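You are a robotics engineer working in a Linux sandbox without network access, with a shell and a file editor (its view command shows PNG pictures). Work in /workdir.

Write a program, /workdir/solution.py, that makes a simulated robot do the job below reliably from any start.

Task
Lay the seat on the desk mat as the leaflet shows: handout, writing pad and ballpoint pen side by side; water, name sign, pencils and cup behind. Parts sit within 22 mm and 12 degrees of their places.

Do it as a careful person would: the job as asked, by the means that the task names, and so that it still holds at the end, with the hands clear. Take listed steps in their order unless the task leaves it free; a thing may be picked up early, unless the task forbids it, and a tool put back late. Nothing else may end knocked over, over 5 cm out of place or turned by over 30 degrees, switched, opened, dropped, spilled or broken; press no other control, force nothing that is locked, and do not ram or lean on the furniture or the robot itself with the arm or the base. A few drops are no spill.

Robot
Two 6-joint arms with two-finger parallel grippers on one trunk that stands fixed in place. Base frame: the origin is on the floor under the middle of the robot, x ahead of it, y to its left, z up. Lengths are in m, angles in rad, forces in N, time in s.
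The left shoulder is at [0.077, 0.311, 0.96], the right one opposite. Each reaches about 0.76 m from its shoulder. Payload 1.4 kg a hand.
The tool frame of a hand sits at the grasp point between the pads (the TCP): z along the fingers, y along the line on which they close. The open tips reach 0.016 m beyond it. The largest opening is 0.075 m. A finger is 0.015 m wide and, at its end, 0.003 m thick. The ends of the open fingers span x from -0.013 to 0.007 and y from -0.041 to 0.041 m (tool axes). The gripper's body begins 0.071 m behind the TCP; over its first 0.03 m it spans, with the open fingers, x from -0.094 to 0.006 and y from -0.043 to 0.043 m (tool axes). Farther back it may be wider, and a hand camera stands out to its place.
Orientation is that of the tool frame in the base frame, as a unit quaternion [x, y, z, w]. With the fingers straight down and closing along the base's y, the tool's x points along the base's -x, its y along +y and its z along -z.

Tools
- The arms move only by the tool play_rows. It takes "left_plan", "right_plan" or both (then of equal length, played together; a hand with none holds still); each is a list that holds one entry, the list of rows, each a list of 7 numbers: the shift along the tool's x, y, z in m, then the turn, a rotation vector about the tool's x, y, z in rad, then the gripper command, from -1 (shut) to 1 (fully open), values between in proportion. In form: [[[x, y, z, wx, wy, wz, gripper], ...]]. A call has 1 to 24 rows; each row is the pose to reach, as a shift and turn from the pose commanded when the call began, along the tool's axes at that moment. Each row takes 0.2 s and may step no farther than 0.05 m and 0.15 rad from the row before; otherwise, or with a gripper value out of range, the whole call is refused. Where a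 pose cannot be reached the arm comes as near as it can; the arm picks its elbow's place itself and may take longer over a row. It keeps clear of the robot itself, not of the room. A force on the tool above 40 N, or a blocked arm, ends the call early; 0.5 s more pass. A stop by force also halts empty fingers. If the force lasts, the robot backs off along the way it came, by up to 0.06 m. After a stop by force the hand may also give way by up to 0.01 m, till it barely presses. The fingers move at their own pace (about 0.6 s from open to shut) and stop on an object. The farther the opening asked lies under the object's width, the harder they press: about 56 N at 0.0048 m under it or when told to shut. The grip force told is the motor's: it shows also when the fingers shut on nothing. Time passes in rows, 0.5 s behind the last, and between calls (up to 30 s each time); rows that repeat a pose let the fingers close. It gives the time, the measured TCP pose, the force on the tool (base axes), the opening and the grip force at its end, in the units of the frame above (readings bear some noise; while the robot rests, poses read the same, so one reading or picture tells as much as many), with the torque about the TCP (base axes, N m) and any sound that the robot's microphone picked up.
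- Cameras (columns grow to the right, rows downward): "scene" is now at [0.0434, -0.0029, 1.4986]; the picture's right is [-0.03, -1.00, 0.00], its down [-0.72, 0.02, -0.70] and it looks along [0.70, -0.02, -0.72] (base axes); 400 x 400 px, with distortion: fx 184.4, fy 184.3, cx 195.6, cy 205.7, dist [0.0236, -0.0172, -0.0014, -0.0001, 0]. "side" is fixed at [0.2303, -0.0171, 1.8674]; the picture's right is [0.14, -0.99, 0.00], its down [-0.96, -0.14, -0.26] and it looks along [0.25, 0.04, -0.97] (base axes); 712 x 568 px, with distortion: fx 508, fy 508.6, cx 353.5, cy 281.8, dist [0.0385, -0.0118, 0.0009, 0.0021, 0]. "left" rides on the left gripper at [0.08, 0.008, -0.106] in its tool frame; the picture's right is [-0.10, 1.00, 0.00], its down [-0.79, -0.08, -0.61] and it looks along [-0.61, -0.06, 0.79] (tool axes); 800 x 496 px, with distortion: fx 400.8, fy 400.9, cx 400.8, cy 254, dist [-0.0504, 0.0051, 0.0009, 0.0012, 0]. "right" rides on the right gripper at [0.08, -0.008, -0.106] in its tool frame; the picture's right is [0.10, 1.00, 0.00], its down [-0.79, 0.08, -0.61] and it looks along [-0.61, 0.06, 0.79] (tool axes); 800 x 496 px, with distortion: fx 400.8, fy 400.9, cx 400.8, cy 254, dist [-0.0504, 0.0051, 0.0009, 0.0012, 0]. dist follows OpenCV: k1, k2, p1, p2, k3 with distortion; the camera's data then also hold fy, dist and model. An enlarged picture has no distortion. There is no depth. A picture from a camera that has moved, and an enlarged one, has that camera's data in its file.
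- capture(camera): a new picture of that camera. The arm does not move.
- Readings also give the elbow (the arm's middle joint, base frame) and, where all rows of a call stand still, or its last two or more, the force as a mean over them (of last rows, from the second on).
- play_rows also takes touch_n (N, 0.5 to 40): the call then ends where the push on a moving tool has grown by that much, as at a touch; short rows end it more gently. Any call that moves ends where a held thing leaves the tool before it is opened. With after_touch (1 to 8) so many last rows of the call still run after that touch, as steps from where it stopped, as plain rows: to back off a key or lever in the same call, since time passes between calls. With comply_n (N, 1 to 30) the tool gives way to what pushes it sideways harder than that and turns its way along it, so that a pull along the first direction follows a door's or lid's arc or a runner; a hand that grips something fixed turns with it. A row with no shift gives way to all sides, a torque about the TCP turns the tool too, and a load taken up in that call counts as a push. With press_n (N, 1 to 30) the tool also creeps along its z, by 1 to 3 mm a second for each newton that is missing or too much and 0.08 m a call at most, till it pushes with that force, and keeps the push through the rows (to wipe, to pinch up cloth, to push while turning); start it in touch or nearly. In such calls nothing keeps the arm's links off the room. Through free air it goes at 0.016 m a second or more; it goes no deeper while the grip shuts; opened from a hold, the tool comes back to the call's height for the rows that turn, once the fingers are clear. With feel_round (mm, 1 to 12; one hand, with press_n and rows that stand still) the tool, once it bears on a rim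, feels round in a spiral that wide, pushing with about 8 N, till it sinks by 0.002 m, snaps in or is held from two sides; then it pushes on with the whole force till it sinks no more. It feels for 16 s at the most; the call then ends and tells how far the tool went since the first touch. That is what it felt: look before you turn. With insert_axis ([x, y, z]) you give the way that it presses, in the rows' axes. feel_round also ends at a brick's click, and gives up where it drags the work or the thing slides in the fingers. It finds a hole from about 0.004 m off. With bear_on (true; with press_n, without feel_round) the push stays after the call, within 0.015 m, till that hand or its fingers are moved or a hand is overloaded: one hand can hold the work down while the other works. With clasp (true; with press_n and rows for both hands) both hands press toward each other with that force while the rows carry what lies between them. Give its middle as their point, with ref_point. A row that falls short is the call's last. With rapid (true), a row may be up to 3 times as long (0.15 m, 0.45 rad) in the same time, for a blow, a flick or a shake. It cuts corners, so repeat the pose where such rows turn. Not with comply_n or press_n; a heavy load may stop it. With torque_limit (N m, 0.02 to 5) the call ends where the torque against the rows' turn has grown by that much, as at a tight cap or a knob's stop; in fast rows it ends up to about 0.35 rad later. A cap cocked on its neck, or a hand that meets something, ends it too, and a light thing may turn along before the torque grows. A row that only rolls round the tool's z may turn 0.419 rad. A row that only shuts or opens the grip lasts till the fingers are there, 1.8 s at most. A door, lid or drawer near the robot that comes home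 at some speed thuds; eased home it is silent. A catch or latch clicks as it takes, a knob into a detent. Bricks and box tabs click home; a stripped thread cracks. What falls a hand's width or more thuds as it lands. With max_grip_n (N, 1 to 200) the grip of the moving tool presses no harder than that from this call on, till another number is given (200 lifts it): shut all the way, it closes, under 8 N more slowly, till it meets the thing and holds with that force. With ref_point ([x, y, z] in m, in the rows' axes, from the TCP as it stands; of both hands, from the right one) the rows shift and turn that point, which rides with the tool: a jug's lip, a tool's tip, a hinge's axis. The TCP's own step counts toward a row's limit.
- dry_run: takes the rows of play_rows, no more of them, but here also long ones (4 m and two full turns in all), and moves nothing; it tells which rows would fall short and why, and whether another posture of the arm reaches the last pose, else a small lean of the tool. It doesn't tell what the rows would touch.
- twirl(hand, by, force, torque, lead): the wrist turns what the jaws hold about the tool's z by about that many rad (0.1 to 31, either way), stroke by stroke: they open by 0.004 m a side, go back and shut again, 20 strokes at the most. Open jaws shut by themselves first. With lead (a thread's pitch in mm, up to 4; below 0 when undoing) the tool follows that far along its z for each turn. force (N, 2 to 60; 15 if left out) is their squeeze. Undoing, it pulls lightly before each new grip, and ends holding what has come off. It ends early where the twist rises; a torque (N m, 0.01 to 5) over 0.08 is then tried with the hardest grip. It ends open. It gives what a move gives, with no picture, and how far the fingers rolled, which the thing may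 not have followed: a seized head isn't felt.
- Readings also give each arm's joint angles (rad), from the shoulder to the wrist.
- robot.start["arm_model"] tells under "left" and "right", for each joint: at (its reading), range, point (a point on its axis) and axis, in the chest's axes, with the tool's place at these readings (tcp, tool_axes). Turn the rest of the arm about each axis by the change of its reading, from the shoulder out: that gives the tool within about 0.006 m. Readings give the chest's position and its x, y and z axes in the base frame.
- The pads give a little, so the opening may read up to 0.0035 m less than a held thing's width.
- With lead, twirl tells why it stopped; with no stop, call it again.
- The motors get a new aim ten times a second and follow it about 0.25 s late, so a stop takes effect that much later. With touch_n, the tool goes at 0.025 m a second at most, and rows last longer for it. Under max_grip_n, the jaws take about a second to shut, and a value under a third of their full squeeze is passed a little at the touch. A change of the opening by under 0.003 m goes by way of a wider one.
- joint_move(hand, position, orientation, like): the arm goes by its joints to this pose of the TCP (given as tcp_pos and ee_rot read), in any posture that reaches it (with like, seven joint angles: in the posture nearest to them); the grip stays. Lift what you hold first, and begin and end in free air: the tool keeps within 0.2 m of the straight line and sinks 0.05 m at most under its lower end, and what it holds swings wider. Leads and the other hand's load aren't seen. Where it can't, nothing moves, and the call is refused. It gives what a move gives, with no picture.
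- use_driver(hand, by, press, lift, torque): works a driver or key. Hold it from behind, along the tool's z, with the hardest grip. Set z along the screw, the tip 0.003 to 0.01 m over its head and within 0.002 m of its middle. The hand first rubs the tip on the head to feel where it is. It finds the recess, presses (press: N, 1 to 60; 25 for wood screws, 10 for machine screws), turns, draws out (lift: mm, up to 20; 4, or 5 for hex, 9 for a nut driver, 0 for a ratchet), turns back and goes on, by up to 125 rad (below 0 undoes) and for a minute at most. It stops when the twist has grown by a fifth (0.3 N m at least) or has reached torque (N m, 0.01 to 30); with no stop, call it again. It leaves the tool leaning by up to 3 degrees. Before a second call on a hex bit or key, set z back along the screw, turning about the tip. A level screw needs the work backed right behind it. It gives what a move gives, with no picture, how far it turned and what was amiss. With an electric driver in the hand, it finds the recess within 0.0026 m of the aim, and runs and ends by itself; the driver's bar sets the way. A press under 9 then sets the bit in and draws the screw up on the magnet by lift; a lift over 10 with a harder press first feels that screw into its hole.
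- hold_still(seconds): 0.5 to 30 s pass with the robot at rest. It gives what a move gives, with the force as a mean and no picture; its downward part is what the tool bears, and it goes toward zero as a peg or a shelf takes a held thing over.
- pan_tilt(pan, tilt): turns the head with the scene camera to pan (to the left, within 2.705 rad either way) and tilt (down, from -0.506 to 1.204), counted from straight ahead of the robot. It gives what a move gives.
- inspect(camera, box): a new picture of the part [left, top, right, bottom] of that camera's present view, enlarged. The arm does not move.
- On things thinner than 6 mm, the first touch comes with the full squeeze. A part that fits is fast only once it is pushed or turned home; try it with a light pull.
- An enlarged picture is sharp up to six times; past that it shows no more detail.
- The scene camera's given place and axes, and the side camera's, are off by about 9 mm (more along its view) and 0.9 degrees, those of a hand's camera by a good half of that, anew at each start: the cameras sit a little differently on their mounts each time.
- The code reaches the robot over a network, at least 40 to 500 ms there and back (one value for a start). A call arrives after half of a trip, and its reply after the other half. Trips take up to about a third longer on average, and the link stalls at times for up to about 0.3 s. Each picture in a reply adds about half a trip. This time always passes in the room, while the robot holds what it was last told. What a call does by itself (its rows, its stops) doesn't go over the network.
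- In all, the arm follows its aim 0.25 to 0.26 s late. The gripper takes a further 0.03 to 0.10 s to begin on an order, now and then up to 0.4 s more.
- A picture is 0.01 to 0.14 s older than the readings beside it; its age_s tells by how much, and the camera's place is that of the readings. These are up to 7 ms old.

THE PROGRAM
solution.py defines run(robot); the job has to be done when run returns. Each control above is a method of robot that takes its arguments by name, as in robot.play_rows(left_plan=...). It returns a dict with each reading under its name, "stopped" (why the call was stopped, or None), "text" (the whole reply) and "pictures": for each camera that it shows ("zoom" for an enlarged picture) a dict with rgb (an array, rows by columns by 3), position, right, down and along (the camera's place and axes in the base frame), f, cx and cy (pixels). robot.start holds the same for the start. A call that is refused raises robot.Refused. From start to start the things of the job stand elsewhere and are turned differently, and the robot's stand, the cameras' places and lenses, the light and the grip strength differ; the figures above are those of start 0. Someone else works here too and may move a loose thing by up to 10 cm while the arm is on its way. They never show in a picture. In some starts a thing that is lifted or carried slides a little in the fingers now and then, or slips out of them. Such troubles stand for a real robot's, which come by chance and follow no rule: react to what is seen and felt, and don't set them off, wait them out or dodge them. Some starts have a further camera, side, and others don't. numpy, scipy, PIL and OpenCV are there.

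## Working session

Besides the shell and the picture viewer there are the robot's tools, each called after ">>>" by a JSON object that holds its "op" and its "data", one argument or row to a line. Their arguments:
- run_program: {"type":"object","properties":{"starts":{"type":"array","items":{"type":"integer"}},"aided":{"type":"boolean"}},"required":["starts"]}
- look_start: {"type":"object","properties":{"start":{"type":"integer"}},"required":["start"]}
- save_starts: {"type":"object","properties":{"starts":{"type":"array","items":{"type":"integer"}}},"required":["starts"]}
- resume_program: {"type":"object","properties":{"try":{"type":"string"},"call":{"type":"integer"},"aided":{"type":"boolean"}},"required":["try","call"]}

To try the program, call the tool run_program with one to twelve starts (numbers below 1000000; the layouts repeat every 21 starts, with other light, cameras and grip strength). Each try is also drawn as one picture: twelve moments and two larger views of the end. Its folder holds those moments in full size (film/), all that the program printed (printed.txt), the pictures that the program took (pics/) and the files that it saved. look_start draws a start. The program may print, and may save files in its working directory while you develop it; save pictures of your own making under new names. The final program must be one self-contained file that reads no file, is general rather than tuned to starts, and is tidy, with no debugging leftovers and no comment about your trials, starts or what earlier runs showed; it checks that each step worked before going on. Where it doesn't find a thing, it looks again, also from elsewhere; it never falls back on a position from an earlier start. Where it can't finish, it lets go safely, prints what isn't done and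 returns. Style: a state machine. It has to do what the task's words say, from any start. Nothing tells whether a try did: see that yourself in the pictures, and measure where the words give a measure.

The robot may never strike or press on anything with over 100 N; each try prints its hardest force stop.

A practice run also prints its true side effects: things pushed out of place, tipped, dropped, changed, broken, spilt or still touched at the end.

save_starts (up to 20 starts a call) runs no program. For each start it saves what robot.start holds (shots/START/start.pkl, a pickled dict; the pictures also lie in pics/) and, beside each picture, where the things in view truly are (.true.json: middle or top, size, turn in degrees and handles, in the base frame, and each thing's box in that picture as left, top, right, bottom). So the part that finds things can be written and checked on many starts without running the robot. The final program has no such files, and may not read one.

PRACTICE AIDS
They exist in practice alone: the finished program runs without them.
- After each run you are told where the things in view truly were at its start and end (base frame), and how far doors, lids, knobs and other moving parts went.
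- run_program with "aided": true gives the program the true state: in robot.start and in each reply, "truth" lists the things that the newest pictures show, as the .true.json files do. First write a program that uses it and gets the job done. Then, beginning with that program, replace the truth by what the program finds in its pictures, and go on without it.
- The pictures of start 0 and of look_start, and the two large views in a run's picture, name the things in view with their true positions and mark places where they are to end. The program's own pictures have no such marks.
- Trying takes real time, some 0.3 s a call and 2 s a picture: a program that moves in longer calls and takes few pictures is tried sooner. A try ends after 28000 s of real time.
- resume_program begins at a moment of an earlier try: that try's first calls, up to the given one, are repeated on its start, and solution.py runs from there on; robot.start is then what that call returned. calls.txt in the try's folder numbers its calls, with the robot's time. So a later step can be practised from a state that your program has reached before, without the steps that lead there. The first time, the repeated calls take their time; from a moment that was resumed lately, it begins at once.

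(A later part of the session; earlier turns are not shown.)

View /workdir/pics/a.png

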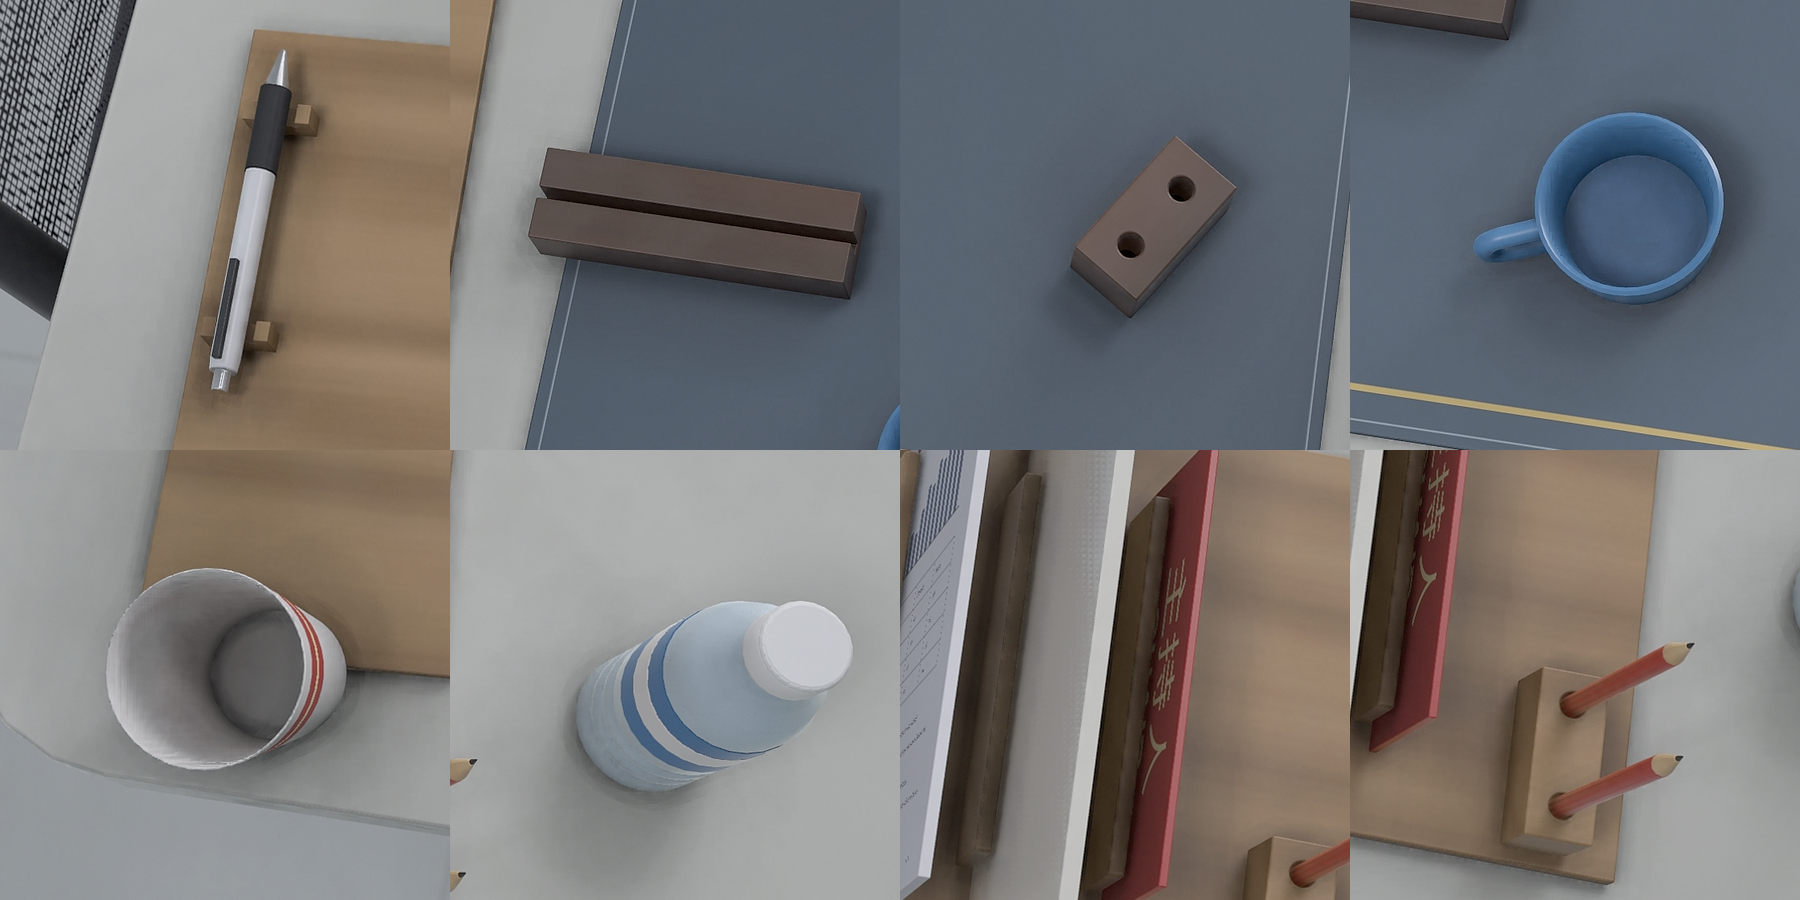

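View /workdir/pics/b.png

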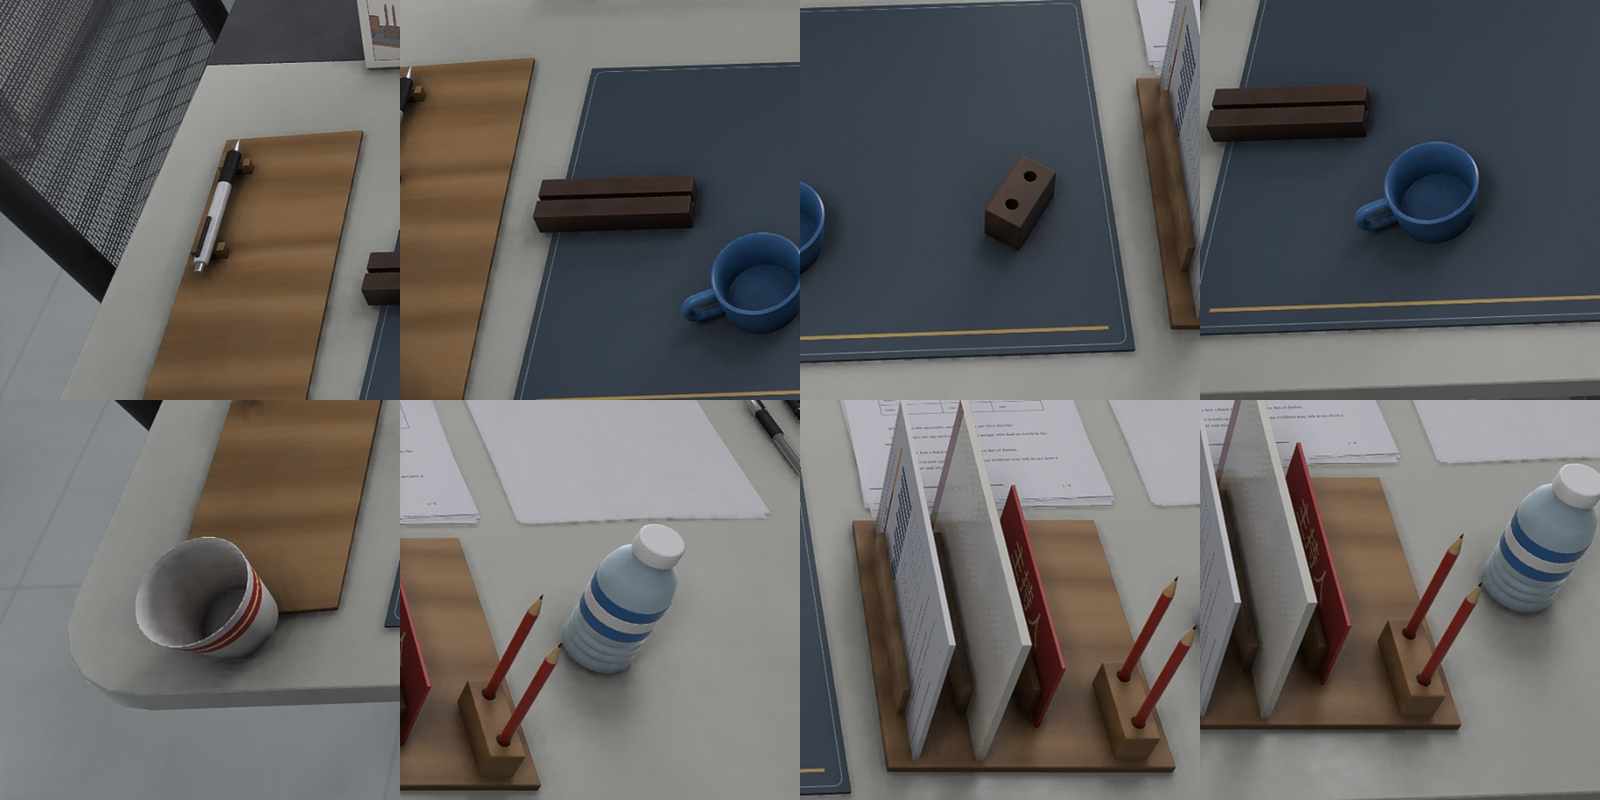

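```bash
cd /workdir; mkdir -p dev; cat > dev/k0.py <<'E'
import cv2,numpy as np,time,pickle
from scipy.spatial.transform import Rotation as Rot
SIDE={'left':1,'right':-1}
def Rx(a): c,s=np.cos(a),np.sin(a); return np.array([[1,0,0],[0,c,-s],[0,s,c]])
def Ry(a): c,s=np.cos(a),np.sin(a); return np.array([[c,0,s],[0,1,0],[-s,0,c]])
def Rz(a): c,s=np.cos(a),np.sin(a); return np.array([[c,-s,0],[s,c,0],[0,0,1]])
def pose(p,R=np.eye(3)):
    T=np.eye(4); T[:3,:3]=R; T[:3,3]=p; return T
inv=np.linalg.inv
L0,L1,L2,L3,L4,L5,BEND=.02,.264,.2522,.0739,.1662,.0444,.2401
def fk(h,q):
    s=-SIDE[h]; A=Rz(s*q[0]); p=np.array([.06,.3*SIDE[h],.96])+A@[L0,0,0]
    p=p+A@Ry(q[1])@[0,0,L1]+A@Ry(q[1]+q[2]-BEND)@[0,0,L2]
    R=A@Ry(q[1]+q[2]+q[3]); p=p+R@[0,0,L3]
    R=R@Rx(s*(q[4]-np.pi/2))@Rz(s*q[5])
    return pose(p+R@[L5,0,L4],R)
LO=np.array([-2.583,-1.536,.035,-1.536,.035,-2.059]);HI=np.array([3.019,2.059,3.054,1.536,3.107,2.059])
def ik(h,T):
    s=-SIDE[h]; R=T[:3,:3]; w=T[:3,3]-R@[L5,0,L4]-[.06,.3*SIDE[h],.96]
    psi=np.arctan2(w[1],w[0]); M=Rz(-psi)@R
    a=-np.arcsin(M[1,2]); P=np.arctan2(M[0,2],M[2,2])%(2*np.pi); b=np.arctan2(M[1,0],M[1,1])
    r=np.hypot(w[0],w[1])-L0-L3*np.sin(P); z=w[2]-L3*np.cos(P)
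    c=(r*r+z*z-L1*L1-L2*L2)/(2*L1*L2)
    if abs(c)>1: return None
    e=np.arccos(c); q1=np.arctan2(r,z)-np.arctan2(L2*np.sin(e),L1+L2*np.cos(e))
    q=np.array([s*psi,q1,e+BEND,P-q1-e-BEND,s*a+np.pi/2,s*b])
    return q if np.all(q>LO) and np.all(q<HI) else None
def tool(head,tilt,roll=0):
    return Rz(np.radians(head))@Ry(np.pi-np.radians(tilt))@Rz(np.radians(roll))
def meas(r,h): return pose(r[h+'_tcp_pos'],Rot.from_quat(r[h+'_ee_rot']).as_matrix())
def joints(r,h): return np.delete(np.array(r[h+'_joint angles']),2)
def proj(p,X):
    d=np.array(X)-p['position']; z=d@p['along']
    return np.stack([p['cx']+p['f']*(d@p['right'])/z,p['cy']+p['f']*(d@p['down'])/z],-1)
class Arm:
    def __init__(s,robot,h):
        s.robot,s.h=robot,h; s.r=robot.start; s.cmd=meas(s.r,h); s.g=1
    def sync(s):
        T=meas(s.r,s.h); s.r=s.robot.joint_move(hand=s.h,position=T[:3,3].tolist(),orientation=Rot.from_matrix(T[:3,:3]).as_quat().tolist()); s.cmd=T
    def rows(s,Ts,**kw):
        for i in range(0,len(Ts),24):
            rows=[]
            for T in Ts[i:i+24]:
                D=inv(s.cmd)@T; rows.append([*map(float,D[:3,3]),*map(float,Rot.from_matrix(D[:3,:3]).as_rotvec()),s.g])
            s.r=s.robot.play_rows(**{s.h+'_plan':[rows]},**kw); s.cmd=T
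            for k,v in s.r.items():
                if 'reach' in k or (k=='stopped' and v): print('!!',k,v)
        return s.r
    def line(s,T,step=.03,**kw):
        D=inv(s.cmd)@T; v=Rot.from_matrix(D[:3,:3]).as_rotvec()
        n=int(max(np.linalg.norm(D[:3,3])/step,np.linalg.norm(v)/.12))+1
        return s.rows([s.cmd@pose(D[:3,3]*t,Rot.from_rotvec(v*t).as_matrix()) for t in np.arange(1,n+1)/n],**kw)
    def go(s,T):
        a,b=ik(s.h,s.cmd),ik(s.h,T)
        if b is None: print('no ik'); return None
        for n in range(1,200):
            Ts=[fk(s.h,a+(b-a)*t) for t in np.arange(n+1)/n]
            D=[inv(x)@y for x,y in zip(Ts,Ts[1:])]
            if all(np.linalg.norm(d[:3,3])<.045 and Rot.from_matrix(d[:3,:3]).magnitude()<.14 for d in D): break
        return s.rows(Ts[1:])
    @property
    def T(s): return meas(s.r,s.h)
    @property
    def q(s): return joints(s.r,s.h)
def zoom(robot,cam,p,X,k):
    u=proj(p,X); H,W=p['rgb'].shape[:2]; w,h=W/k/2,H/k/2
    u=np.clip(u,[w,h],[W-w,H-h])
    return robot.inspect(camera=cam,box=[int(u[0]-w),int(u[1]-h),int(u[0]+w),int(u[1]+h)])['pictures']['zoom']
E
cat > dev/e1.py <<'E'
def run(robot):
    P=robot.start['pictures']; out=[]
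    L=Arm(robot,'left'); R=Arm(robot,'right'); L.sync(); R.sync()
    print(L.r['text'][-600:])
    c=P['side']['position']
    def look(A,T,name):
        if A.go(T) is None: return
        print(name,'cmd-meas',np.round((T[:3,3]-A.T[:3,3])*1e3,1),np.round(ik(A.h,T)-A.q,3),'fk',np.round((fk(A.h,A.q)[:3,3]-A.T[:3,3])*1e3,1))
        X=(A.T@[0,0,-.11,1])[:3]
        out.append(dict(name=name,T=A.T,q=A.q,h=A.h,side=zoom(robot,'side',P['side'],X,2.6),scene=zoom(robot,'scene',P['scene'],X,3),
           tip=zoom(robot,'side',P['side'],(A.T@[-.02,0,-.03,1])[:3],6),hand=robot.capture(camera=A.h)['pictures'][A.h]))
    p=np.array([.62,.1,1.03])
    v=c-(p-[.08,0,0]); v/=np.linalg.norm(v)
    z=np.array([1,-.3,0.]); z-=v*(v@z); z/=np.linalg.norm(z)
    look(L,pose(p,np.stack([-v,np.cross(z,-v),z],1)),'x')
    look(L,pose(p,np.stack([np.cross(v,z),v,z],1)),'y')
    look(L,pose(p,np.stack([np.cross(-v,z),-v,z],1)),'-y')
    L.g=-1
    look(L,pose(p,np.stack([-v,np.cross(z,-v),z],1)),'xc')
    look(R,pose([.47,-.42,.96],tool(70,15)),'back')
    pickle.dump(out,open('e1.pkl','wb'))
E
cat dev/k0.py dev/e1.py > solution.py; python - <<'E'
import sys; sys.path.insert(0,'dev')
from k0 import *
for s in range(0,20,3):
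    d=pickle.load(open(f'shots/{s}/start.pkl','rb'))
    for h in SIDE:
        m=d['arm_model'][h]; q=np.delete(m['at'],2); T=fk(h,q)
        print(s,h,np.round((T[:3,3]-m['tcp']-[0,0,.96])*1e3,1),np.round((T[:3,3]-d[h+'_tcp_pos'])*1e3,1),np.abs(T[:3,:3].T-m['tool_axes']).max().round(4),np.abs(ik(h,T)-q).max().round(5),d[h+'_tcp_pos'],d['chest position'],d['head pan, tilt'])
E
```

```text
0 left [-0.4  0.   0.1] [-0.4 -0.1 -0.1] 0.0001 0.0 [0.2593, 0.4642, 1.0088] [0.0002, 0.0001, 0.9599] [-0.033, 0.801]
0 right [-0.5  0.   0.2] [-0.5  0.   0. ] 0.0001 0.0 [0.2635, -0.4618, 1.0117] [0.0002, 0.0001, 0.9599] [-0.033, 0.801]
3 left [-0.4  0.   0.2] [-0.5 -0.1  0.4] 0.0001 0.0 [0.3166, 0.109, 0.973] [-0.0001, 0.0, 0.9599] [0.017, 0.983]
3 right [-0.4 -0.   0.2] [-0.5 -0.   0.1] 0.0001 0.0 [0.245, -0.4845, 0.9737] [-0.0001, 0.0, 0.9599] [0.017, 0.983]
6 left [-0.4 -0.   0.2] [-0.4  0.1  0.3] 0.0001 0.0 [0.278, 0.4358, 0.9705] [0.0, 0.0003, 0.9602] [-0.049, 1.171]
6 right [-0.4  0.   0.2] [-0.5 -0.1  0.4] 0.0001 0.0 [0.2419, -0.4883, 0.9969] [0.0, 0.0003, 0.9602] [-0.049, 1.171]
9 left [-0.4 -0.1  0.2] [-0.5  0.   0.3] 0.0 0.0 [0.2988, 0.4001, 0.9706] [0.0, -0.0003, 0.96] [-0.291, 0.888]
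9 right [-0.5  0.   0.2] [-0.4  0.1  0.2] 0.0001 0.0 [0.2068, -0.5095, 1.007] [0.0, -0.0003, 0.96] [-0.291, 0.888]
12 left [-0.4  0.   0.2] [-0.7  0.   0.1] 0.0001 0.0 [0.319, 0.1003, 0.9736] [0.0001, 0.0, 0.96] [-0.052, 1.07]
12 right [-0.5 -0.   0.2] [-0.4  0.1  0.3] 0.0001 0.0 [0.3467, -0.191, 0.9731] [0.0001, 0.0, 0.96] [-0.052, 1.07]
15 left [-0.4  0.   0.2] [-0.3 -0.1  0.4] 0.0 0.0 [0.2961, 0.4009, 0.9704] [0.0001, -0.0, 0.9601] [-0.143, 1.04]
15 right [-0.5 -0.   0.2] [-0.5 -0.   0.3] 0.0001 0.0 [0.3517, -0.3123, 0.9732] [0.0001, -0.0, 0.9601] [-0.143, 1.04]
18 left [-0.5  0.   0.2] [-0.4  0.   0.2] 0.0001 0.0 [0.2783, 0.4368, 0.97] [-0.0001, 0.0002, 0.96] [-0.058, 0.874]
18 right [-0.4 -0.   0.2] [-0.5 -0.1  0.3] 0.0 0.0 [0.239, -0.4846, 1.0071] [-0.0001, 0.0002, 0.96] [-0.058, 0.874]
```

>>> {"op": "run_program", "data": {
  "starts": [0]
}}

```text
start 0: the program ran to its end; ended at 26 s after 27 calls; force stops 0; side effects: none; picture: runs/005_start0/film.png
truly, at the start (base frame, m): handout booklet middle [0.514, -0.186, 0.832], turned 94.0 degrees; blank writing pad middle [0.512, -0.231, 0.832], turned 97.0 degrees; ballpoint pen middle [0.642, 0.435, 0.77], turned 93.0 degrees; sign foot middle [0.564, 0.235, 0.764], turned 90.0 degrees; name plate middle [0.511, -0.276, 0.798], turned -2.0 degrees; sealed water bottle middle [0.511, -0.446, 0.817], turned 98.0 degrees; pencil block middle [0.5, -0.063, 0.77], turned -33.0 degrees; pencil middle [0.416, -0.333, 0.831], turned -92.0 degrees; pencil middle [0.452, -0.334, 0.831], turned -92.0 degrees; cup holder middle [0.477, 0.127, 0.771], turned 113.0 degrees; guest cup middle [0.389, 0.383, 0.792], turned -102.0 degrees; paper sorter middle [0.511, -0.266, 0.771], turned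 -92.0 degrees; serving board middle [0.565, 0.389, 0.758], turned -87.0 degrees
truly, at the end (base frame, m): handout booklet middle [0.514, -0.186, 0.832], turned 94.0 degrees; blank writing pad middle [0.512, -0.231, 0.832], turned 97.0 degrees; ballpoint pen middle [0.642, 0.435, 0.77], turned 93.0 degrees; sign foot middle [0.564, 0.235, 0.764], turned 90.0 degrees; name plate middle [0.511, -0.276, 0.798], turned -2.0 degrees; sealed water bottle middle [0.511, -0.446, 0.817], turned 98.0 degrees; pencil block middle [0.5, -0.063, 0.77], turned -33.0 degrees; pencil middle [0.416, -0.333, 0.831], turned -92.0 degrees; pencil middle [0.452, -0.334, 0.831], turned -92.0 degrees; cup holder middle [0.477, 0.127, 0.771], turned 113.0 degrees; guest cup middle [0.389, 0.383, 0.792], turned -102.0 degrees; paper sorter middle [0.511, -0.266, 0.771], turned -92.0 degrees; desk mat middle [0.555, 0.075, 0.751], turned -90.0 degrees; seat leaflet middle [0.913, 0.144, 0.883], turned -89.0 degrees; serving board middle [0.565, 0.389, 0.758], turned -87.0 degrees; blank sheet middle [0.785, -0.534, 0.751], its own corners [[0.636, -0.43, 0.751], [0.637, -0.64, 0.751], [0.934, -0.638, 0.751], [0.933, -0.428, 0.751]], 100% lying open
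t_finger_gap: 0.0752
left_grasp_force: 0.1
left_joint angles: [-0.59, 0.084, 0.0, 1.625, 1.431, 1.578, -0.588]
left_elbow: [0.0966, 0.3233, 1.2229]
right_tcp_pos: [0.2635, -0.4619, 1.0117]
right_ee_rot: [0.002, 1.0, -0.004, 0.001]
right_contact_force: [0.3, -0.3, -0.3]
right_ft_torque: [-0.01, 0.01, -0.03]
right_finger_gap: 0.0748
right_grasp_force: 0.2
right_joint angles: [-0.576, 0.091, 0.0, 1.606, 1.44, 1.578, -0.572]
right_elbow: [0.0949, -0.3242, 1.2232]
chest position: [0.0002, 0.0001, 0.9599]
chest axes: [[1.0, 0.0, 0.0], [0.0, 1.0, 0.0], [0.0, 0.0, 1.0]]
head pan, tilt: [-0.033, 0.801]
x cmd-meas [ 1.8 -1.5  0.4] [ 0.003  0.003 -0.013  0.013  0.003 -0.002] fk [-0.1  0.3  0.2]
y cmd-meas [-0.2 -0.8  0.3] [ 0.003  0.002 -0.003 -0.001  0.005 -0.004] fk [0.1 0.2 0. ]
-y cmd-meas [-0.8 -0.1  0.8] [-0.     0.001  0.001 -0.004 -0.004  0.008] fk [-0.1  0.3  0.5]
xc cmd-meas [0.  1.1 0.3] [-0.    -0.001  0.    -0.003  0.002 -0.006] fk [-0.1  0.3 -0.7]
back cmd-meas [ 0.7 -0.6  0. ] [ 0.001  0.011 -0.016  0.009  0.001 -0.008] fk [-0.9 -0.4  0.2]
```

```bash
cd /workdir; sed -i 's/.1662,.0444/.1664,.0440/' dev/k0.py; cat > dev/v1.py <<'E'
import sys; sys.path.insert(0,'dev')
from k0 import *
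O=pickle.load(open('runs/005_start0/e1.pkl','rb'))
def rect(o,ax,off,key='side',k=2.0):
    zs=np.arange(-290,50,1/k); ws=np.arange(-130,130,1/k)
    Z,W=np.meshgrid(zs,ws); X=np.zeros(Z.shape+(3,)); X[...,2]=Z; X[...,ax]=W; X[...,1-ax]=off
    X=X/1e3@o['T'][:3,:3].T+o['T'][:3,3]; u=proj(o[key],X).astype('f4')
    im=cv2.remap(o[key]['rgb'][...,::-1],u[...,0],u[...,1],cv2.INTER_CUBIC); im=((im/255.)**.55*255).astype('u1')
    for z in range(-280,50,20):
        for w in range(-120,130,20): cv2.circle(im,(int((z+290)*k),int((w+130)*k)),3 if z==0==w else 1,(0,0,255),-1)
        cv2.putText(im,str(z),(int((z+290)*k)-14,10),0,.35,(0,255,255))
    for w in range(-120,130,20): cv2.putText(im,str(w),(0,int((w+130)*k)),0,.35,(0,255,255))
    return im
cv2.imwrite('pics/a.png',np.vstack([np.hstack([rect(O[0],1,-44),rect(O[3],1,-44)]),np.hstack([rect(O[1],0,0),rect(O[2],0,0)])]))
cv2.imwrite('pics/b.png',np.hstack([O[3]['hand']['rgb'],O[4]['hand']['rgb']])[...,::-1])
E
python dev/v1.py
```

```text
(no output)
```

View /workdir/pics/a.png

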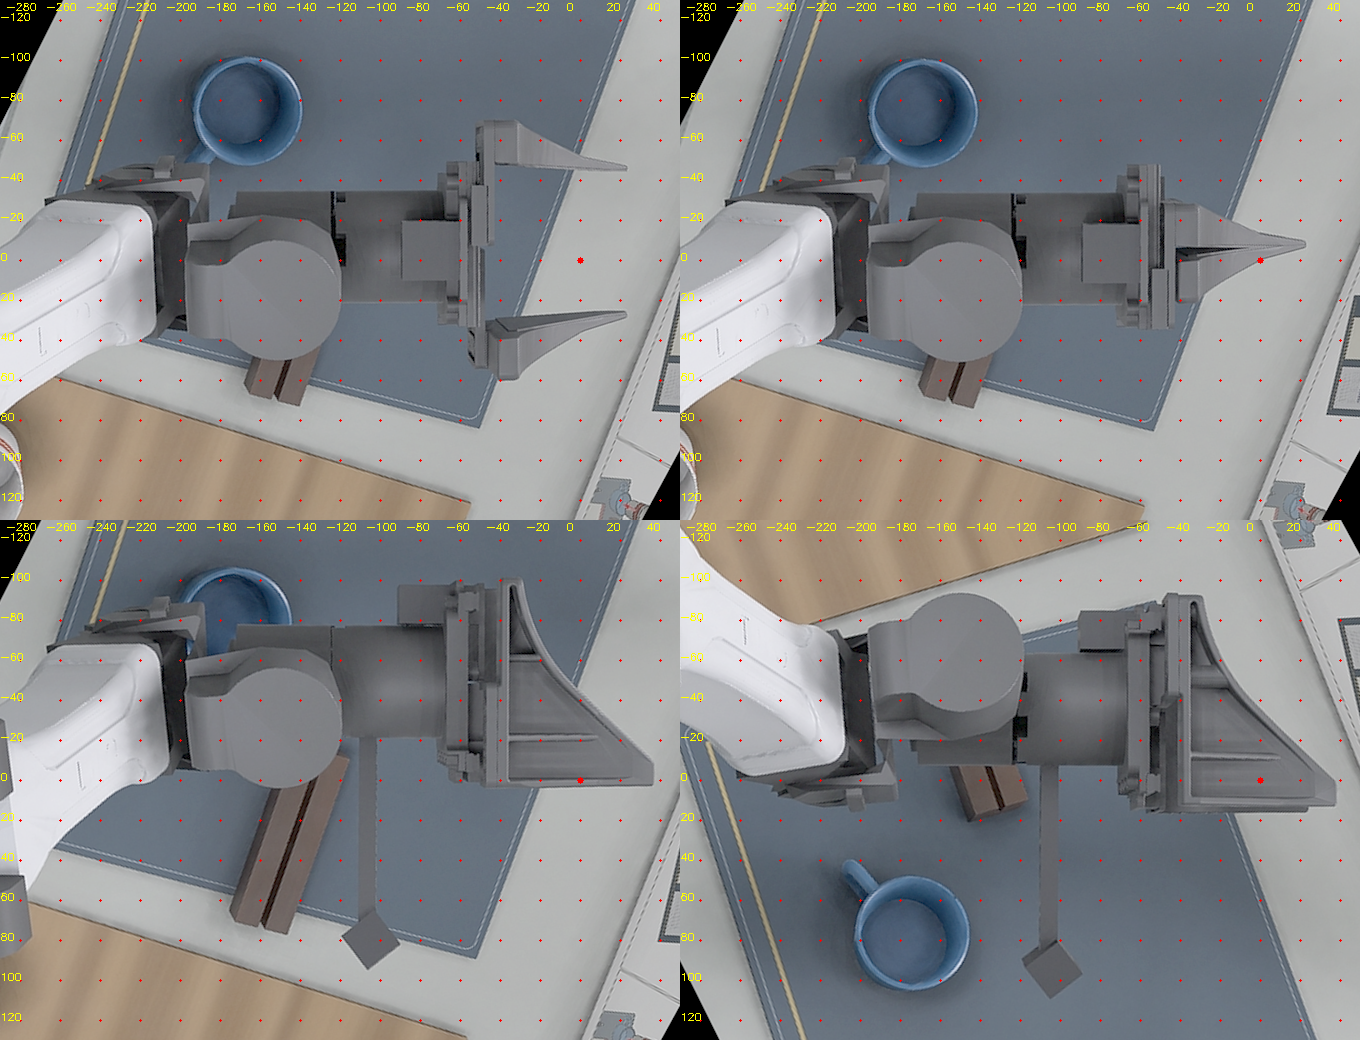

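View /workdir/pics/b.png

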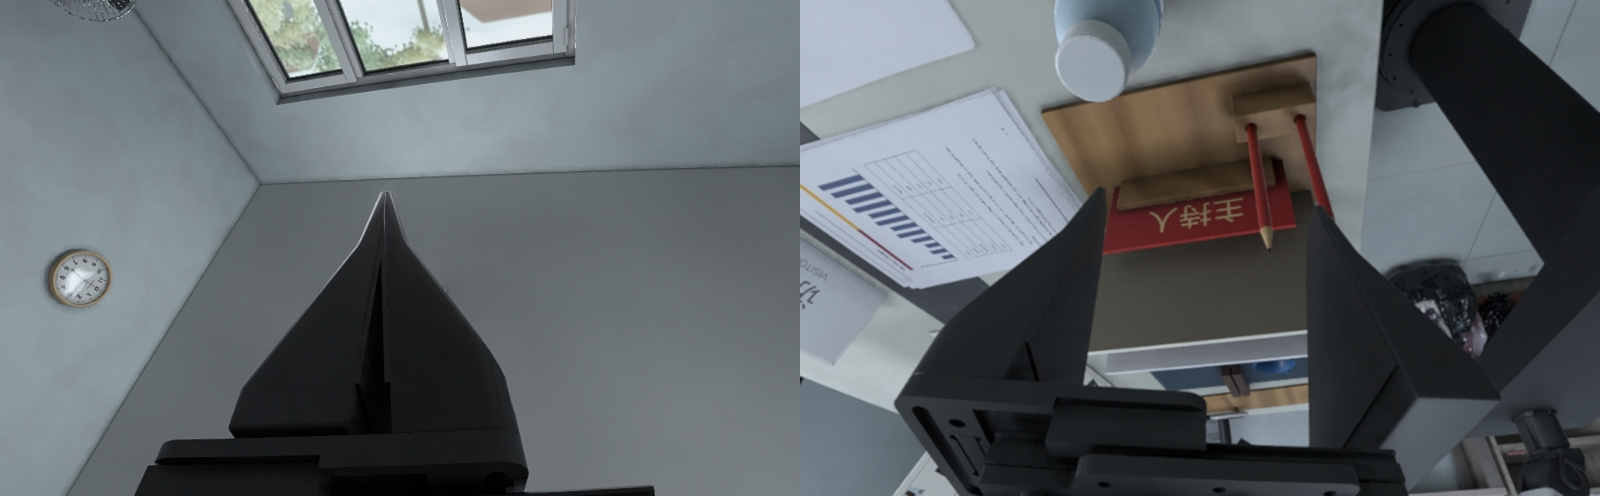

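```bash
cd /workdir
cat > dev/e2.py <<'E'
def run(robot):
    rng=np.random.default_rng(int(robot.start['pictures']['left']['f']*10))
    L=Arm(robot,'left'); R=Arm(robot,'right'); L.sync(); R.sync()
    home={h:fk(h,[-1.25,-.1,1.75,1.2,1.571,0]) for h in SIDE}
    for A in (L,R): A.go(home[A.h])
    robot.pan_tilt(pan=0,tilt=1.05)
    r=robot.capture(camera='scene'); p=r['pictures']['scene']
    out=dict(scene=p,truth=r['truth'],tiles=[],views=[],fingers=[])
    for y in (-66,0):
        for x in range(-165,165,66):
            r=robot.inspect(camera='scene',box=[int(p['cx'])+x+10,int(p['cy'])+y,int(p['cx'])+x+77,int(p['cy'])+y+67])
            out['tiles'].append(r['pictures']['zoom']); out['truth']+=r['truth']
    mat=[t for t in out['truth'] if t['name']=='desk mat'][0]; c=np.array(mat['centre'])
    for A in (L,R):
        for g in (1,-1):
            A.g=g; A.rows([A.cmd]*3)
            out['fingers'].append(dict(h=A.h,T=A.T,gap=A.r[A.h+'_finger_gap'],pic=robot.capture(camera=A.h)['pictures'][A.h]))
        n=0
        while n<NV:
            eye=c+[rng.uniform(-.35,.05),rng.uniform(-.35,.35),rng.uniform(.25,.42)]
            at=c+[rng.uniform(-.05,.05),rng.uniform(-.05,.05),0]; d=at-eye
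            head=np.degrees(np.arctan2(d[1],d[0])); tilt=np.degrees(np.arctan2(np.hypot(d[0],d[1]),-d[2]))-38+10
            M=Rot.from_rotvec(d/np.linalg.norm(d)*rng.uniform(-.8,.8)).as_matrix()@tool(head,tilt)
            T=pose(eye-M@[.08,0,-.106],M); q=ik(A.h,T)
            if q is None or np.min(np.minimum(q-LO,HI-q))<.12 or q[2]<.45 or q[1]<-.7 or q[0]>1.0 or q[0]<-1.2 or T[2,3]<.96: continue
            q0=ik(A.h,A.cmd)
            if min(fk(A.h,q0+(q-q0)*t)[2,3] for t in np.linspace(0,1,10))<.955: continue
            A.go(T); n+=1
            r0=A.r
            A.r=robot.hold_still(seconds=.5)
            out['views'].append(dict(h=A.h,T=A.T,q=A.q,qc=q,q0=q0,qe=joints(r0,A.h),F=A.r[A.h+'_contact_force'],pic=robot.capture(camera=A.h)['pictures'][A.h]))
        A.go(home[A.h])
    pickle.dump(out,open('e2.pkl','wb'))
E
(cat dev/k0.py dev/e2.py; echo NV=22) > solution.py
```

```text
(no output)
```

>>> {"op": "run_program", "data": {
  "starts": [4,16,112,1009],
  "aided": true
}}

```text
start 4: the program crashed; ended at 14 s after 16 calls; force stops 0; side effects: none; picture: runs/006_start4/film.png
truly, at the start (base frame, m): handout booklet middle [0.34, -0.328, 0.832], turned 87.0 degrees; blank writing pad middle [0.337, -0.375, 0.832], turned 96.0 degrees; ballpoint pen middle [0.491, 0.269, 0.77], turned 91.0 degrees; sign foot middle [0.457, 0.325, 0.761], turned -11.0 degrees; name plate middle [0.335, -0.42, 0.798], turned -3.0 degrees; sealed water bottle middle [0.506, -0.324, 0.818], turned -15.0 degrees; pencil block middle [0.341, -0.579, 0.767], turned 25.0 degrees; pencil middle [0.24, -0.475, 0.831], turned -93.0 degrees; pencil middle [0.276, -0.477, 0.831], turned -93.0 degrees; cup holder middle [0.55, -0.009, 0.771],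 turned 97.0 degrees; guest cup middle [0.328, 0.233, 0.793], turned 171.0 degrees; serving board middle [0.412, 0.227, 0.758], turned -89.0 degrees; paper sorter middle [0.336, -0.41, 0.771], turned -93.0 degrees
truly, at the end (base frame, m): handout booklet middle [0.34, -0.328, 0.832], turned 87.0 degrees; blank writing pad middle [0.337, -0.375, 0.832], turned 96.0 degrees; ballpoint pen middle [0.491, 0.269, 0.77], turned 91.0 degrees; sign foot middle [0.457, 0.325, 0.761], turned -11.0 degrees; name plate middle [0.335, -0.42, 0.798], turned -3.0 degrees; sealed water bottle middle [0.506, -0.324, 0.818], turned -15.0 degrees; pencil block middle [0.341, -0.579, 0.767], turned 25.0 degrees; pencil middle [0.24, -0.475, 0.831], turned -93.0 degrees; pencil middle [0.276, -0.477, 0.831], turned -93.0 degrees; cup holder middle [0.55, -0.009, 0.771], turned 97.0 degrees; guest cup middle [0.328, 0.233, 0.793], turned 171.0 degrees; paper sorter middle [0.336, -0.41, 0.771], turned -93.0 degrees
Traceback (most recent call last):
  File "solution.py", line 81, in run
    mat=[t for t in out['truth'] if t['name']=='desk mat'][0]; c=np.array(mat['centre'])
        ~~~~~~~~~~~~~~~~~~~~~~~~~~~~~~~~~~~~~~~~~~~~~~~~~~^^^
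IndexError: list index out of range

start 16: the program crashed; ended at 15 s after 16 calls; force stops 0; side effects: none; picture: runs/006_start16/film.png
truly, at the start (base frame, m): handout booklet middle [0.391, -0.302, 0.832], turned 96.0 degrees; blank writing pad middle [0.391, -0.347, 0.832], turned 98.0 degrees; ballpoint pen middle [0.55, 0.346, 0.77], turned 87.0 degrees; sign foot middle [0.482, 0.123, 0.764], turned 39.0 degrees; name plate middle [0.39, -0.392, 0.798], turned -1.0 degrees; sealed water bottle middle [0.579, -0.115, 0.82], turned -82.0 degrees; pencil block middle [0.399, -0.565, 0.767], turned -36.0 degrees; pencil middle [0.298, -0.451, 0.831], turned -91.0 degrees; pencil middle [0.334, -0.452, 0.831], turned -91.0 degrees; cup holder middle [0.617, 0.159, 0.772], turned -147.0 degrees; guest cup middle [0.354, 0.302, 0.793], turned -146.0 degrees; paper sorter middle [0.39, -0.382, 0.771], turned -91.0 degrees; serving board middle [0.469, 0.309, 0.758], turned -93.0 degrees; desk mat middle [0.455, -0.025, 0.751], turned -90.0 degrees; chart handout middle [0.685, -0.386, 0.75], its own corners [[0.531, -0.289, 0.75], [0.542, -0.499, 0.75], [0.839, -0.483, 0.75], [0.828, -0.273, 0.75]], 100% lying open; chart handout middle [0.688, -0.393, 0.751], its own corners [[0.542, -0.284, 0.751], [0.537, -0.494, 0.751], [0.834, -0.502, 0.751], [0.839, -0.292, 0.751]], 100% lying open
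truly, at the end (base frame, m): handout booklet middle [0.391, -0.302, 0.832], turned 96.0 degrees; blank writing pad middle [0.391, -0.347, 0.832], turned 98.0 degrees; ballpoint pen middle [0.55, 0.346, 0.77], turned 87.0 degrees; sign foot middle [0.482, 0.123, 0.764], turned 39.0 degrees; name plate middle [0.39, -0.392, 0.798], turned -1.0 degrees; sealed water bottle middle [0.579, -0.115, 0.82], turned -82.0 degrees; pencil block middle [0.399, -0.565, 0.767], turned -36.0 degrees; pencil middle [0.298, -0.451, 0.831], turned -91.0 degrees; pencil middle [0.334, -0.452, 0.831], turned -91.0 degrees; cup holder middle [0.617, 0.159, 0.772], turned -147.0 degrees; guest cup middle [0.354, 0.302, 0.793], turned -146.0 degrees; paper sorter middle [0.39, -0.382, 0.771], turned -91.0 degrees
Traceback (most recent call last):
  File "solution.py", line 81, in run
    mat=[t for t in out['truth'] if t['name']=='desk mat'][0]; c=np.array(mat['centre'])
        ~~~~~~~~~~~~~~~~~~~~~~~~~~~~~~~~~~~~~~~~~~~~~~~~~~^^^
IndexError: list index out of range

start 112: the program crashed; ended at 17 s after 16 calls; force stops 0; side effects: none; picture: runs/006_start112/film.png
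truly, at the start (base frame, m): handout booklet middle [0.387, -0.186, 0.832], turned 99.0 degrees; blank writing pad middle [0.386, -0.231, 0.832], turned 98.0 degrees; ballpoint pen middle [0.534, 0.421, 0.77], turned 90.0 degrees; sign foot middle [0.57, 0.327, 0.766], turned 81.0 degrees; name plate middle [0.385, -0.276, 0.798], turned -1.0 degrees; sealed water bottle middle [0.548, -0.461, 0.776], turned -151.0 degrees; pencil block middle [0.652, -0.146, 0.767], turned 158.0 degrees; pencil middle [0.292, -0.335, 0.831], turned -91.0 degrees; pencil middle [0.328, -0.335, 0.831], turned -91.0 degrees; cup holder middle [0.487, 0.15, 0.771], turned 126.0 degrees; guest cup middle [0.313, 0.398, 0.793], turned -86.0 degrees; serving board middle [0.455, 0.38, 0.758], turned -90.0 degrees; paper sorter middle [0.385, -0.266, 0.771], turned -91.0 degrees
truly, at the end (base frame, m): handout booklet middle [0.387, -0.186, 0.832], turned 99.0 degrees; blank writing pad middle [0.386, -0.231, 0.832], turned 98.0 degrees; ballpoint pen middle [0.534, 0.421, 0.77], turned 90.0 degrees; sign foot middle [0.57, 0.327, 0.766], turned 81.0 degrees; name plate middle [0.385, -0.276, 0.798], turned -1.0 degrees; sealed water bottle middle [0.548, -0.461, 0.776], turned -151.0 degrees; pencil block middle [0.652, -0.146, 0.767], turned 158.0 degrees; pencil middle [0.292, -0.335, 0.831], turned -91.0 degrees; pencil middle [0.328, -0.335, 0.831], turned -91.0 degrees; cup holder middle [0.487, 0.15, 0.771], turned 126.0 degrees; guest cup middle [0.313, 0.398, 0.793], turned -86.0 degrees; serving board middle [0.455, 0.38, 0.758], turned -90.0 degrees; paper sorter middle [0.385, -0.266, 0.771], turned -91.0 degrees
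Traceback (most recent call last):
  File "solution.py", line 81, in run
    mat=[t for t in out['truth'] if t['name']=='desk mat'][0]; c=np.array(mat['centre'])
        ~~~~~~~~~~~~~~~~~~~~~~~~~~~~~~~~~~~~~~~~~~~~~~~~~~^^^
IndexError: list index out of range

start 1009: the program crashed; ended at 11 s after 16 calls; force stops 0; side effects: none; picture: runs/006_start1009/film.png
truly, at the start (base frame, m): handout booklet middle [0.386, -0.246, 0.832], turned 102.0 degrees; blank writing pad middle [0.39, -0.291, 0.832], turned 104.0 degrees; ballpoint pen middle [0.553, 0.38, 0.77], turned 92.0 degrees; sign foot middle [0.51, 0.249, 0.763], turned -177.0 degrees; name plate middle [0.395, -0.336, 0.798], turned 6.0 degrees; sealed water bottle middle [0.564, -0.115, 0.82], turned -5.0 degrees; pencil block middle [0.457, -0.119, 0.77], turned -91.0 degrees; pencil middle [0.309, -0.405, 0.831], turned -84.0 degrees; pencil middle [0.345, -0.401, 0.831], turned -84.0 degrees; cup holder middle [0.502, 0.164, 0.771], turned -86.0 degrees; guest cup middle [0.298, 0.354, 0.792], turned 169.0 degrees; paper sorter middle [0.394, -0.326, 0.771], turned -84.0 degrees; serving board middle [0.475, 0.337, 0.758], turned -88.0 degrees
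truly, at the end (base frame, m): handout booklet middle [0.386, -0.246, 0.832], turned 102.0 degrees; blank writing pad middle [0.39, -0.291, 0.832], turned 104.0 degrees; ballpoint pen middle [0.553, 0.38, 0.77], turned 92.0 degrees; sign foot middle [0.51, 0.249, 0.763], turned -177.0 degrees; name plate middle [0.395, -0.336, 0.798], turned 6.0 degrees; sealed water bottle middle [0.564, -0.115, 0.82], turned -5.0 degrees; pencil block middle [0.457, -0.119, 0.77], turned -91.0 degrees; pencil middle [0.309, -0.405, 0.831], turned -84.0 degrees; pencil middle [0.345, -0.401, 0.831], turned -84.0 degrees; cup holder middle [0.502, 0.164, 0.771], turned -86.0 degrees; guest cup middle [0.298, 0.354, 0.792], turned 169.0 degrees; paper sorter middle [0.394, -0.326, 0.771], turned -84.0 degrees
Traceback (most recent call last):
  File "solution.py", line 81, in run
    mat=[t for t in out['truth'] if t['name']=='desk mat'][0]; c=np.array(mat['centre'])
        ~~~~~~~~~~~~~~~~~~~~~~~~~~~~~~~~~~~~~~~~~~~~~~~~~~^^^
IndexError: list index out of range
```

```bash
df -h /workdir | tail -1; du -sh /workdir/runs/*
```

```text
/dev/vda        252G  1.6G   80G   2% /
1.6M	/workdir/runs/002_start1
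7.4M	/workdir/runs/003_start0
16M	/workdir/runs/004_start0
33M	/workdir/runs/005_start0
6.3M	/workdir/runs/006_start1009
6.6M	/workdir/runs/006_start112
6.4M	/workdir/runs/006_start16
6.3M	/workdir/runs/006_start4
```

```bash
cd /workdir; python - <<'E'
s=open('dev/e2.py').read()
s=s.replace("""mat=[t for t in out['truth'] if t['name']=='desk mat'][0]; c=np.array(mat['centre'])""","""out['truth']=robot.start['truth']; b=[t for t in out['truth'] if t['name']=='paper sorter'][0]['centre']
    c=np.array([round((b[0]+.052)/.05)*.05+.005,round((b[1]+.315)/.05)*.05+.025,.753]); out['mat']=c""")
open('dev/e2.py','w').write(s)
E
(cat dev/k0.py dev/e2.py; echo NV=22) > solution.py
```

```text
(no output)
```

>>> {"op": "run_program", "data": {
  "starts": [4,112,1010],
  "aided": true
}}

```text
start 4: the program ran to its end; ended at 209 s after 158 calls; force stops 0; side effects: none; picture: runs/007_start4/film.png
truly, at the start (base frame, m): handout booklet middle [0.34, -0.328, 0.832], turned 87.0 degrees; blank writing pad middle [0.337, -0.375, 0.832], turned 96.0 degrees; ballpoint pen middle [0.491, 0.269, 0.77], turned 91.0 degrees; sign foot middle [0.457, 0.325, 0.761], turned -11.0 degrees; name plate middle [0.335, -0.42, 0.798], turned -3.0 degrees; sealed water bottle middle [0.506, -0.324, 0.818], turned -15.0 degrees; pencil block middle [0.341, -0.579, 0.767], turned 25.0 degrees; pencil middle [0.24, -0.475, 0.831], turned -93.0 degrees; pencil middle [0.276, -0.477, 0.831], turned -93.0 degrees; cup holder middle [0.55, -0.009, 0.771], turned 97.0 degrees; guest cup middle [0.328, 0.233, 0.793], turned 171.0 degrees; serving board middle [0.412, 0.227, 0.758], turned -89.0 degrees; paper sorter middle [0.336, -0.41, 0.771], turned -93.0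 degrees
truly, at the end (base frame, m): handout booklet middle [0.34, -0.328, 0.832], turned 87.0 degrees; blank writing pad middle [0.337, -0.375, 0.832], turned 96.0 degrees; ballpoint pen middle [0.491, 0.269, 0.77], turned 91.0 degrees; sign foot middle [0.457, 0.325, 0.761], turned -11.0 degrees; name plate middle [0.335, -0.42, 0.798], turned -3.0 degrees; sealed water bottle middle [0.506, -0.324, 0.818], turned -15.0 degrees; pencil block middle [0.341, -0.579, 0.767], turned 25.0 degrees; pencil middle [0.24, -0.475, 0.831], turned -93.0 degrees; pencil middle [0.276, -0.477, 0.831], turned -93.0 degrees; cup holder middle [0.55, -0.009, 0.771], turned 97.0 degrees; guest cup middle [0.328, 0.233, 0.793], turned 171.0 degrees; paper sorter middle [0.336, -0.41, 0.771], turned -93.0 degrees

start 112: the program ran to its end; ended at 243 s after 160 calls; force stops 0; side effects: none; picture: runs/007_start112/film.png
truly, at the start (base frame, m): handout booklet middle [0.387, -0.186, 0.832], turned 99.0 degrees; blank writing pad middle [0.386, -0.231, 0.832], turned 98.0 degrees; ballpoint pen middle [0.534, 0.421, 0.77], turned 90.0 degrees; sign foot middle [0.57, 0.327, 0.766], turned 81.0 degrees; name plate middle [0.385, -0.276, 0.798], turned -1.0 degrees; sealed water bottle middle [0.548, -0.461, 0.776], turned -151.0 degrees; pencil block middle [0.652, -0.146, 0.767], turned 158.0 degrees; pencil middle [0.292, -0.335, 0.831], turned -91.0 degrees; pencil middle [0.328, -0.335, 0.831], turned -91.0 degrees; cup holder middle [0.487, 0.15, 0.771], turned 126.0 degrees; guest cup middle [0.313, 0.398, 0.793], turned -86.0 degrees; serving board middle [0.455, 0.38, 0.758], turned -90.0 degrees; paper sorter middle [0.385, -0.266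, 0.771], turned -91.0 degrees
truly, at the end (base frame, m): handout booklet middle [0.387, -0.186, 0.832], turned 99.0 degrees; blank writing pad middle [0.386, -0.231, 0.832], turned 98.0 degrees; ballpoint pen middle [0.534, 0.421, 0.77], turned 90.0 degrees; sign foot middle [0.57, 0.327, 0.766], turned 81.0 degrees; name plate middle [0.385, -0.276, 0.798], turned -1.0 degrees; sealed water bottle middle [0.548, -0.461, 0.776], turned -151.0 degrees; pencil block middle [0.652, -0.146, 0.767], turned 158.0 degrees; pencil middle [0.292, -0.335, 0.831], turned -91.0 degrees; pencil middle [0.328, -0.335, 0.831], turned -91.0 degrees; cup holder middle [0.487, 0.15, 0.771], turned 126.0 degrees; guest cup middle [0.313, 0.398, 0.793], turned -86.0 degrees; serving board middle [0.455, 0.38, 0.758], turned -90.0 degrees; paper sorter middle [0.385, -0.266, 0.771], turned -91.0 degrees

start 1010: the program ran to its end; ended at 168 s after 158 calls; force stops 0; side effects: none; picture: runs/007_start1010/film.png
truly, at the start (base frame, m): handout booklet middle [0.501, -0.286, 0.832], turned 90.0 degrees; blank writing pad middle [0.496, -0.331, 0.832], turned 93.0 degrees; ballpoint pen middle [0.636, 0.334, 0.77], turned 96.0 degrees; sign foot middle [0.52, 0.037, 0.764], turned 95.0 degrees; name plate middle [0.492, -0.376, 0.798], turned -6.0 degrees; sealed water bottle middle [0.703, -0.262, 0.818], turned -118.0 degrees; pencil block middle [0.384, -0.164, 0.769], turned 107.0 degrees; pencil middle [0.394, -0.425, 0.831], turned -96.0 degrees; pencil middle [0.429, -0.429, 0.831], turned -96.0 degrees; cup holder middle [0.618, 0.014, 0.771], turned 114.0 degrees; guest cup middle [0.416, 0.293, 0.793], turned 130.0 degrees; serving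 board middle [0.561, 0.285, 0.758], turned -84.0 degrees; paper sorter middle [0.493, -0.366, 0.771], turned -96.0 degrees
truly, at the end (base frame, m): handout booklet middle [0.501, -0.286, 0.832], turned 90.0 degrees; blank writing pad middle [0.496, -0.331, 0.832], turned 93.0 degrees; ballpoint pen middle [0.636, 0.334, 0.77], turned 96.0 degrees; sign foot middle [0.52, 0.037, 0.764], turned 95.0 degrees; name plate middle [0.492, -0.376, 0.798], turned -6.0 degrees; sealed water bottle middle [0.703, -0.262, 0.818], turned -118.0 degrees; pencil block middle [0.384, -0.164, 0.769], turned 107.0 degrees; pencil middle [0.394, -0.425, 0.831], turned -96.0 degrees; pencil middle [0.429, -0.429, 0.831], turned -96.0 degrees; cup holder middle [0.618, 0.014, 0.771], turned 114.0 degrees; guest cup middle [0.416, 0.293, 0.793], turned 130.0 degrees
```

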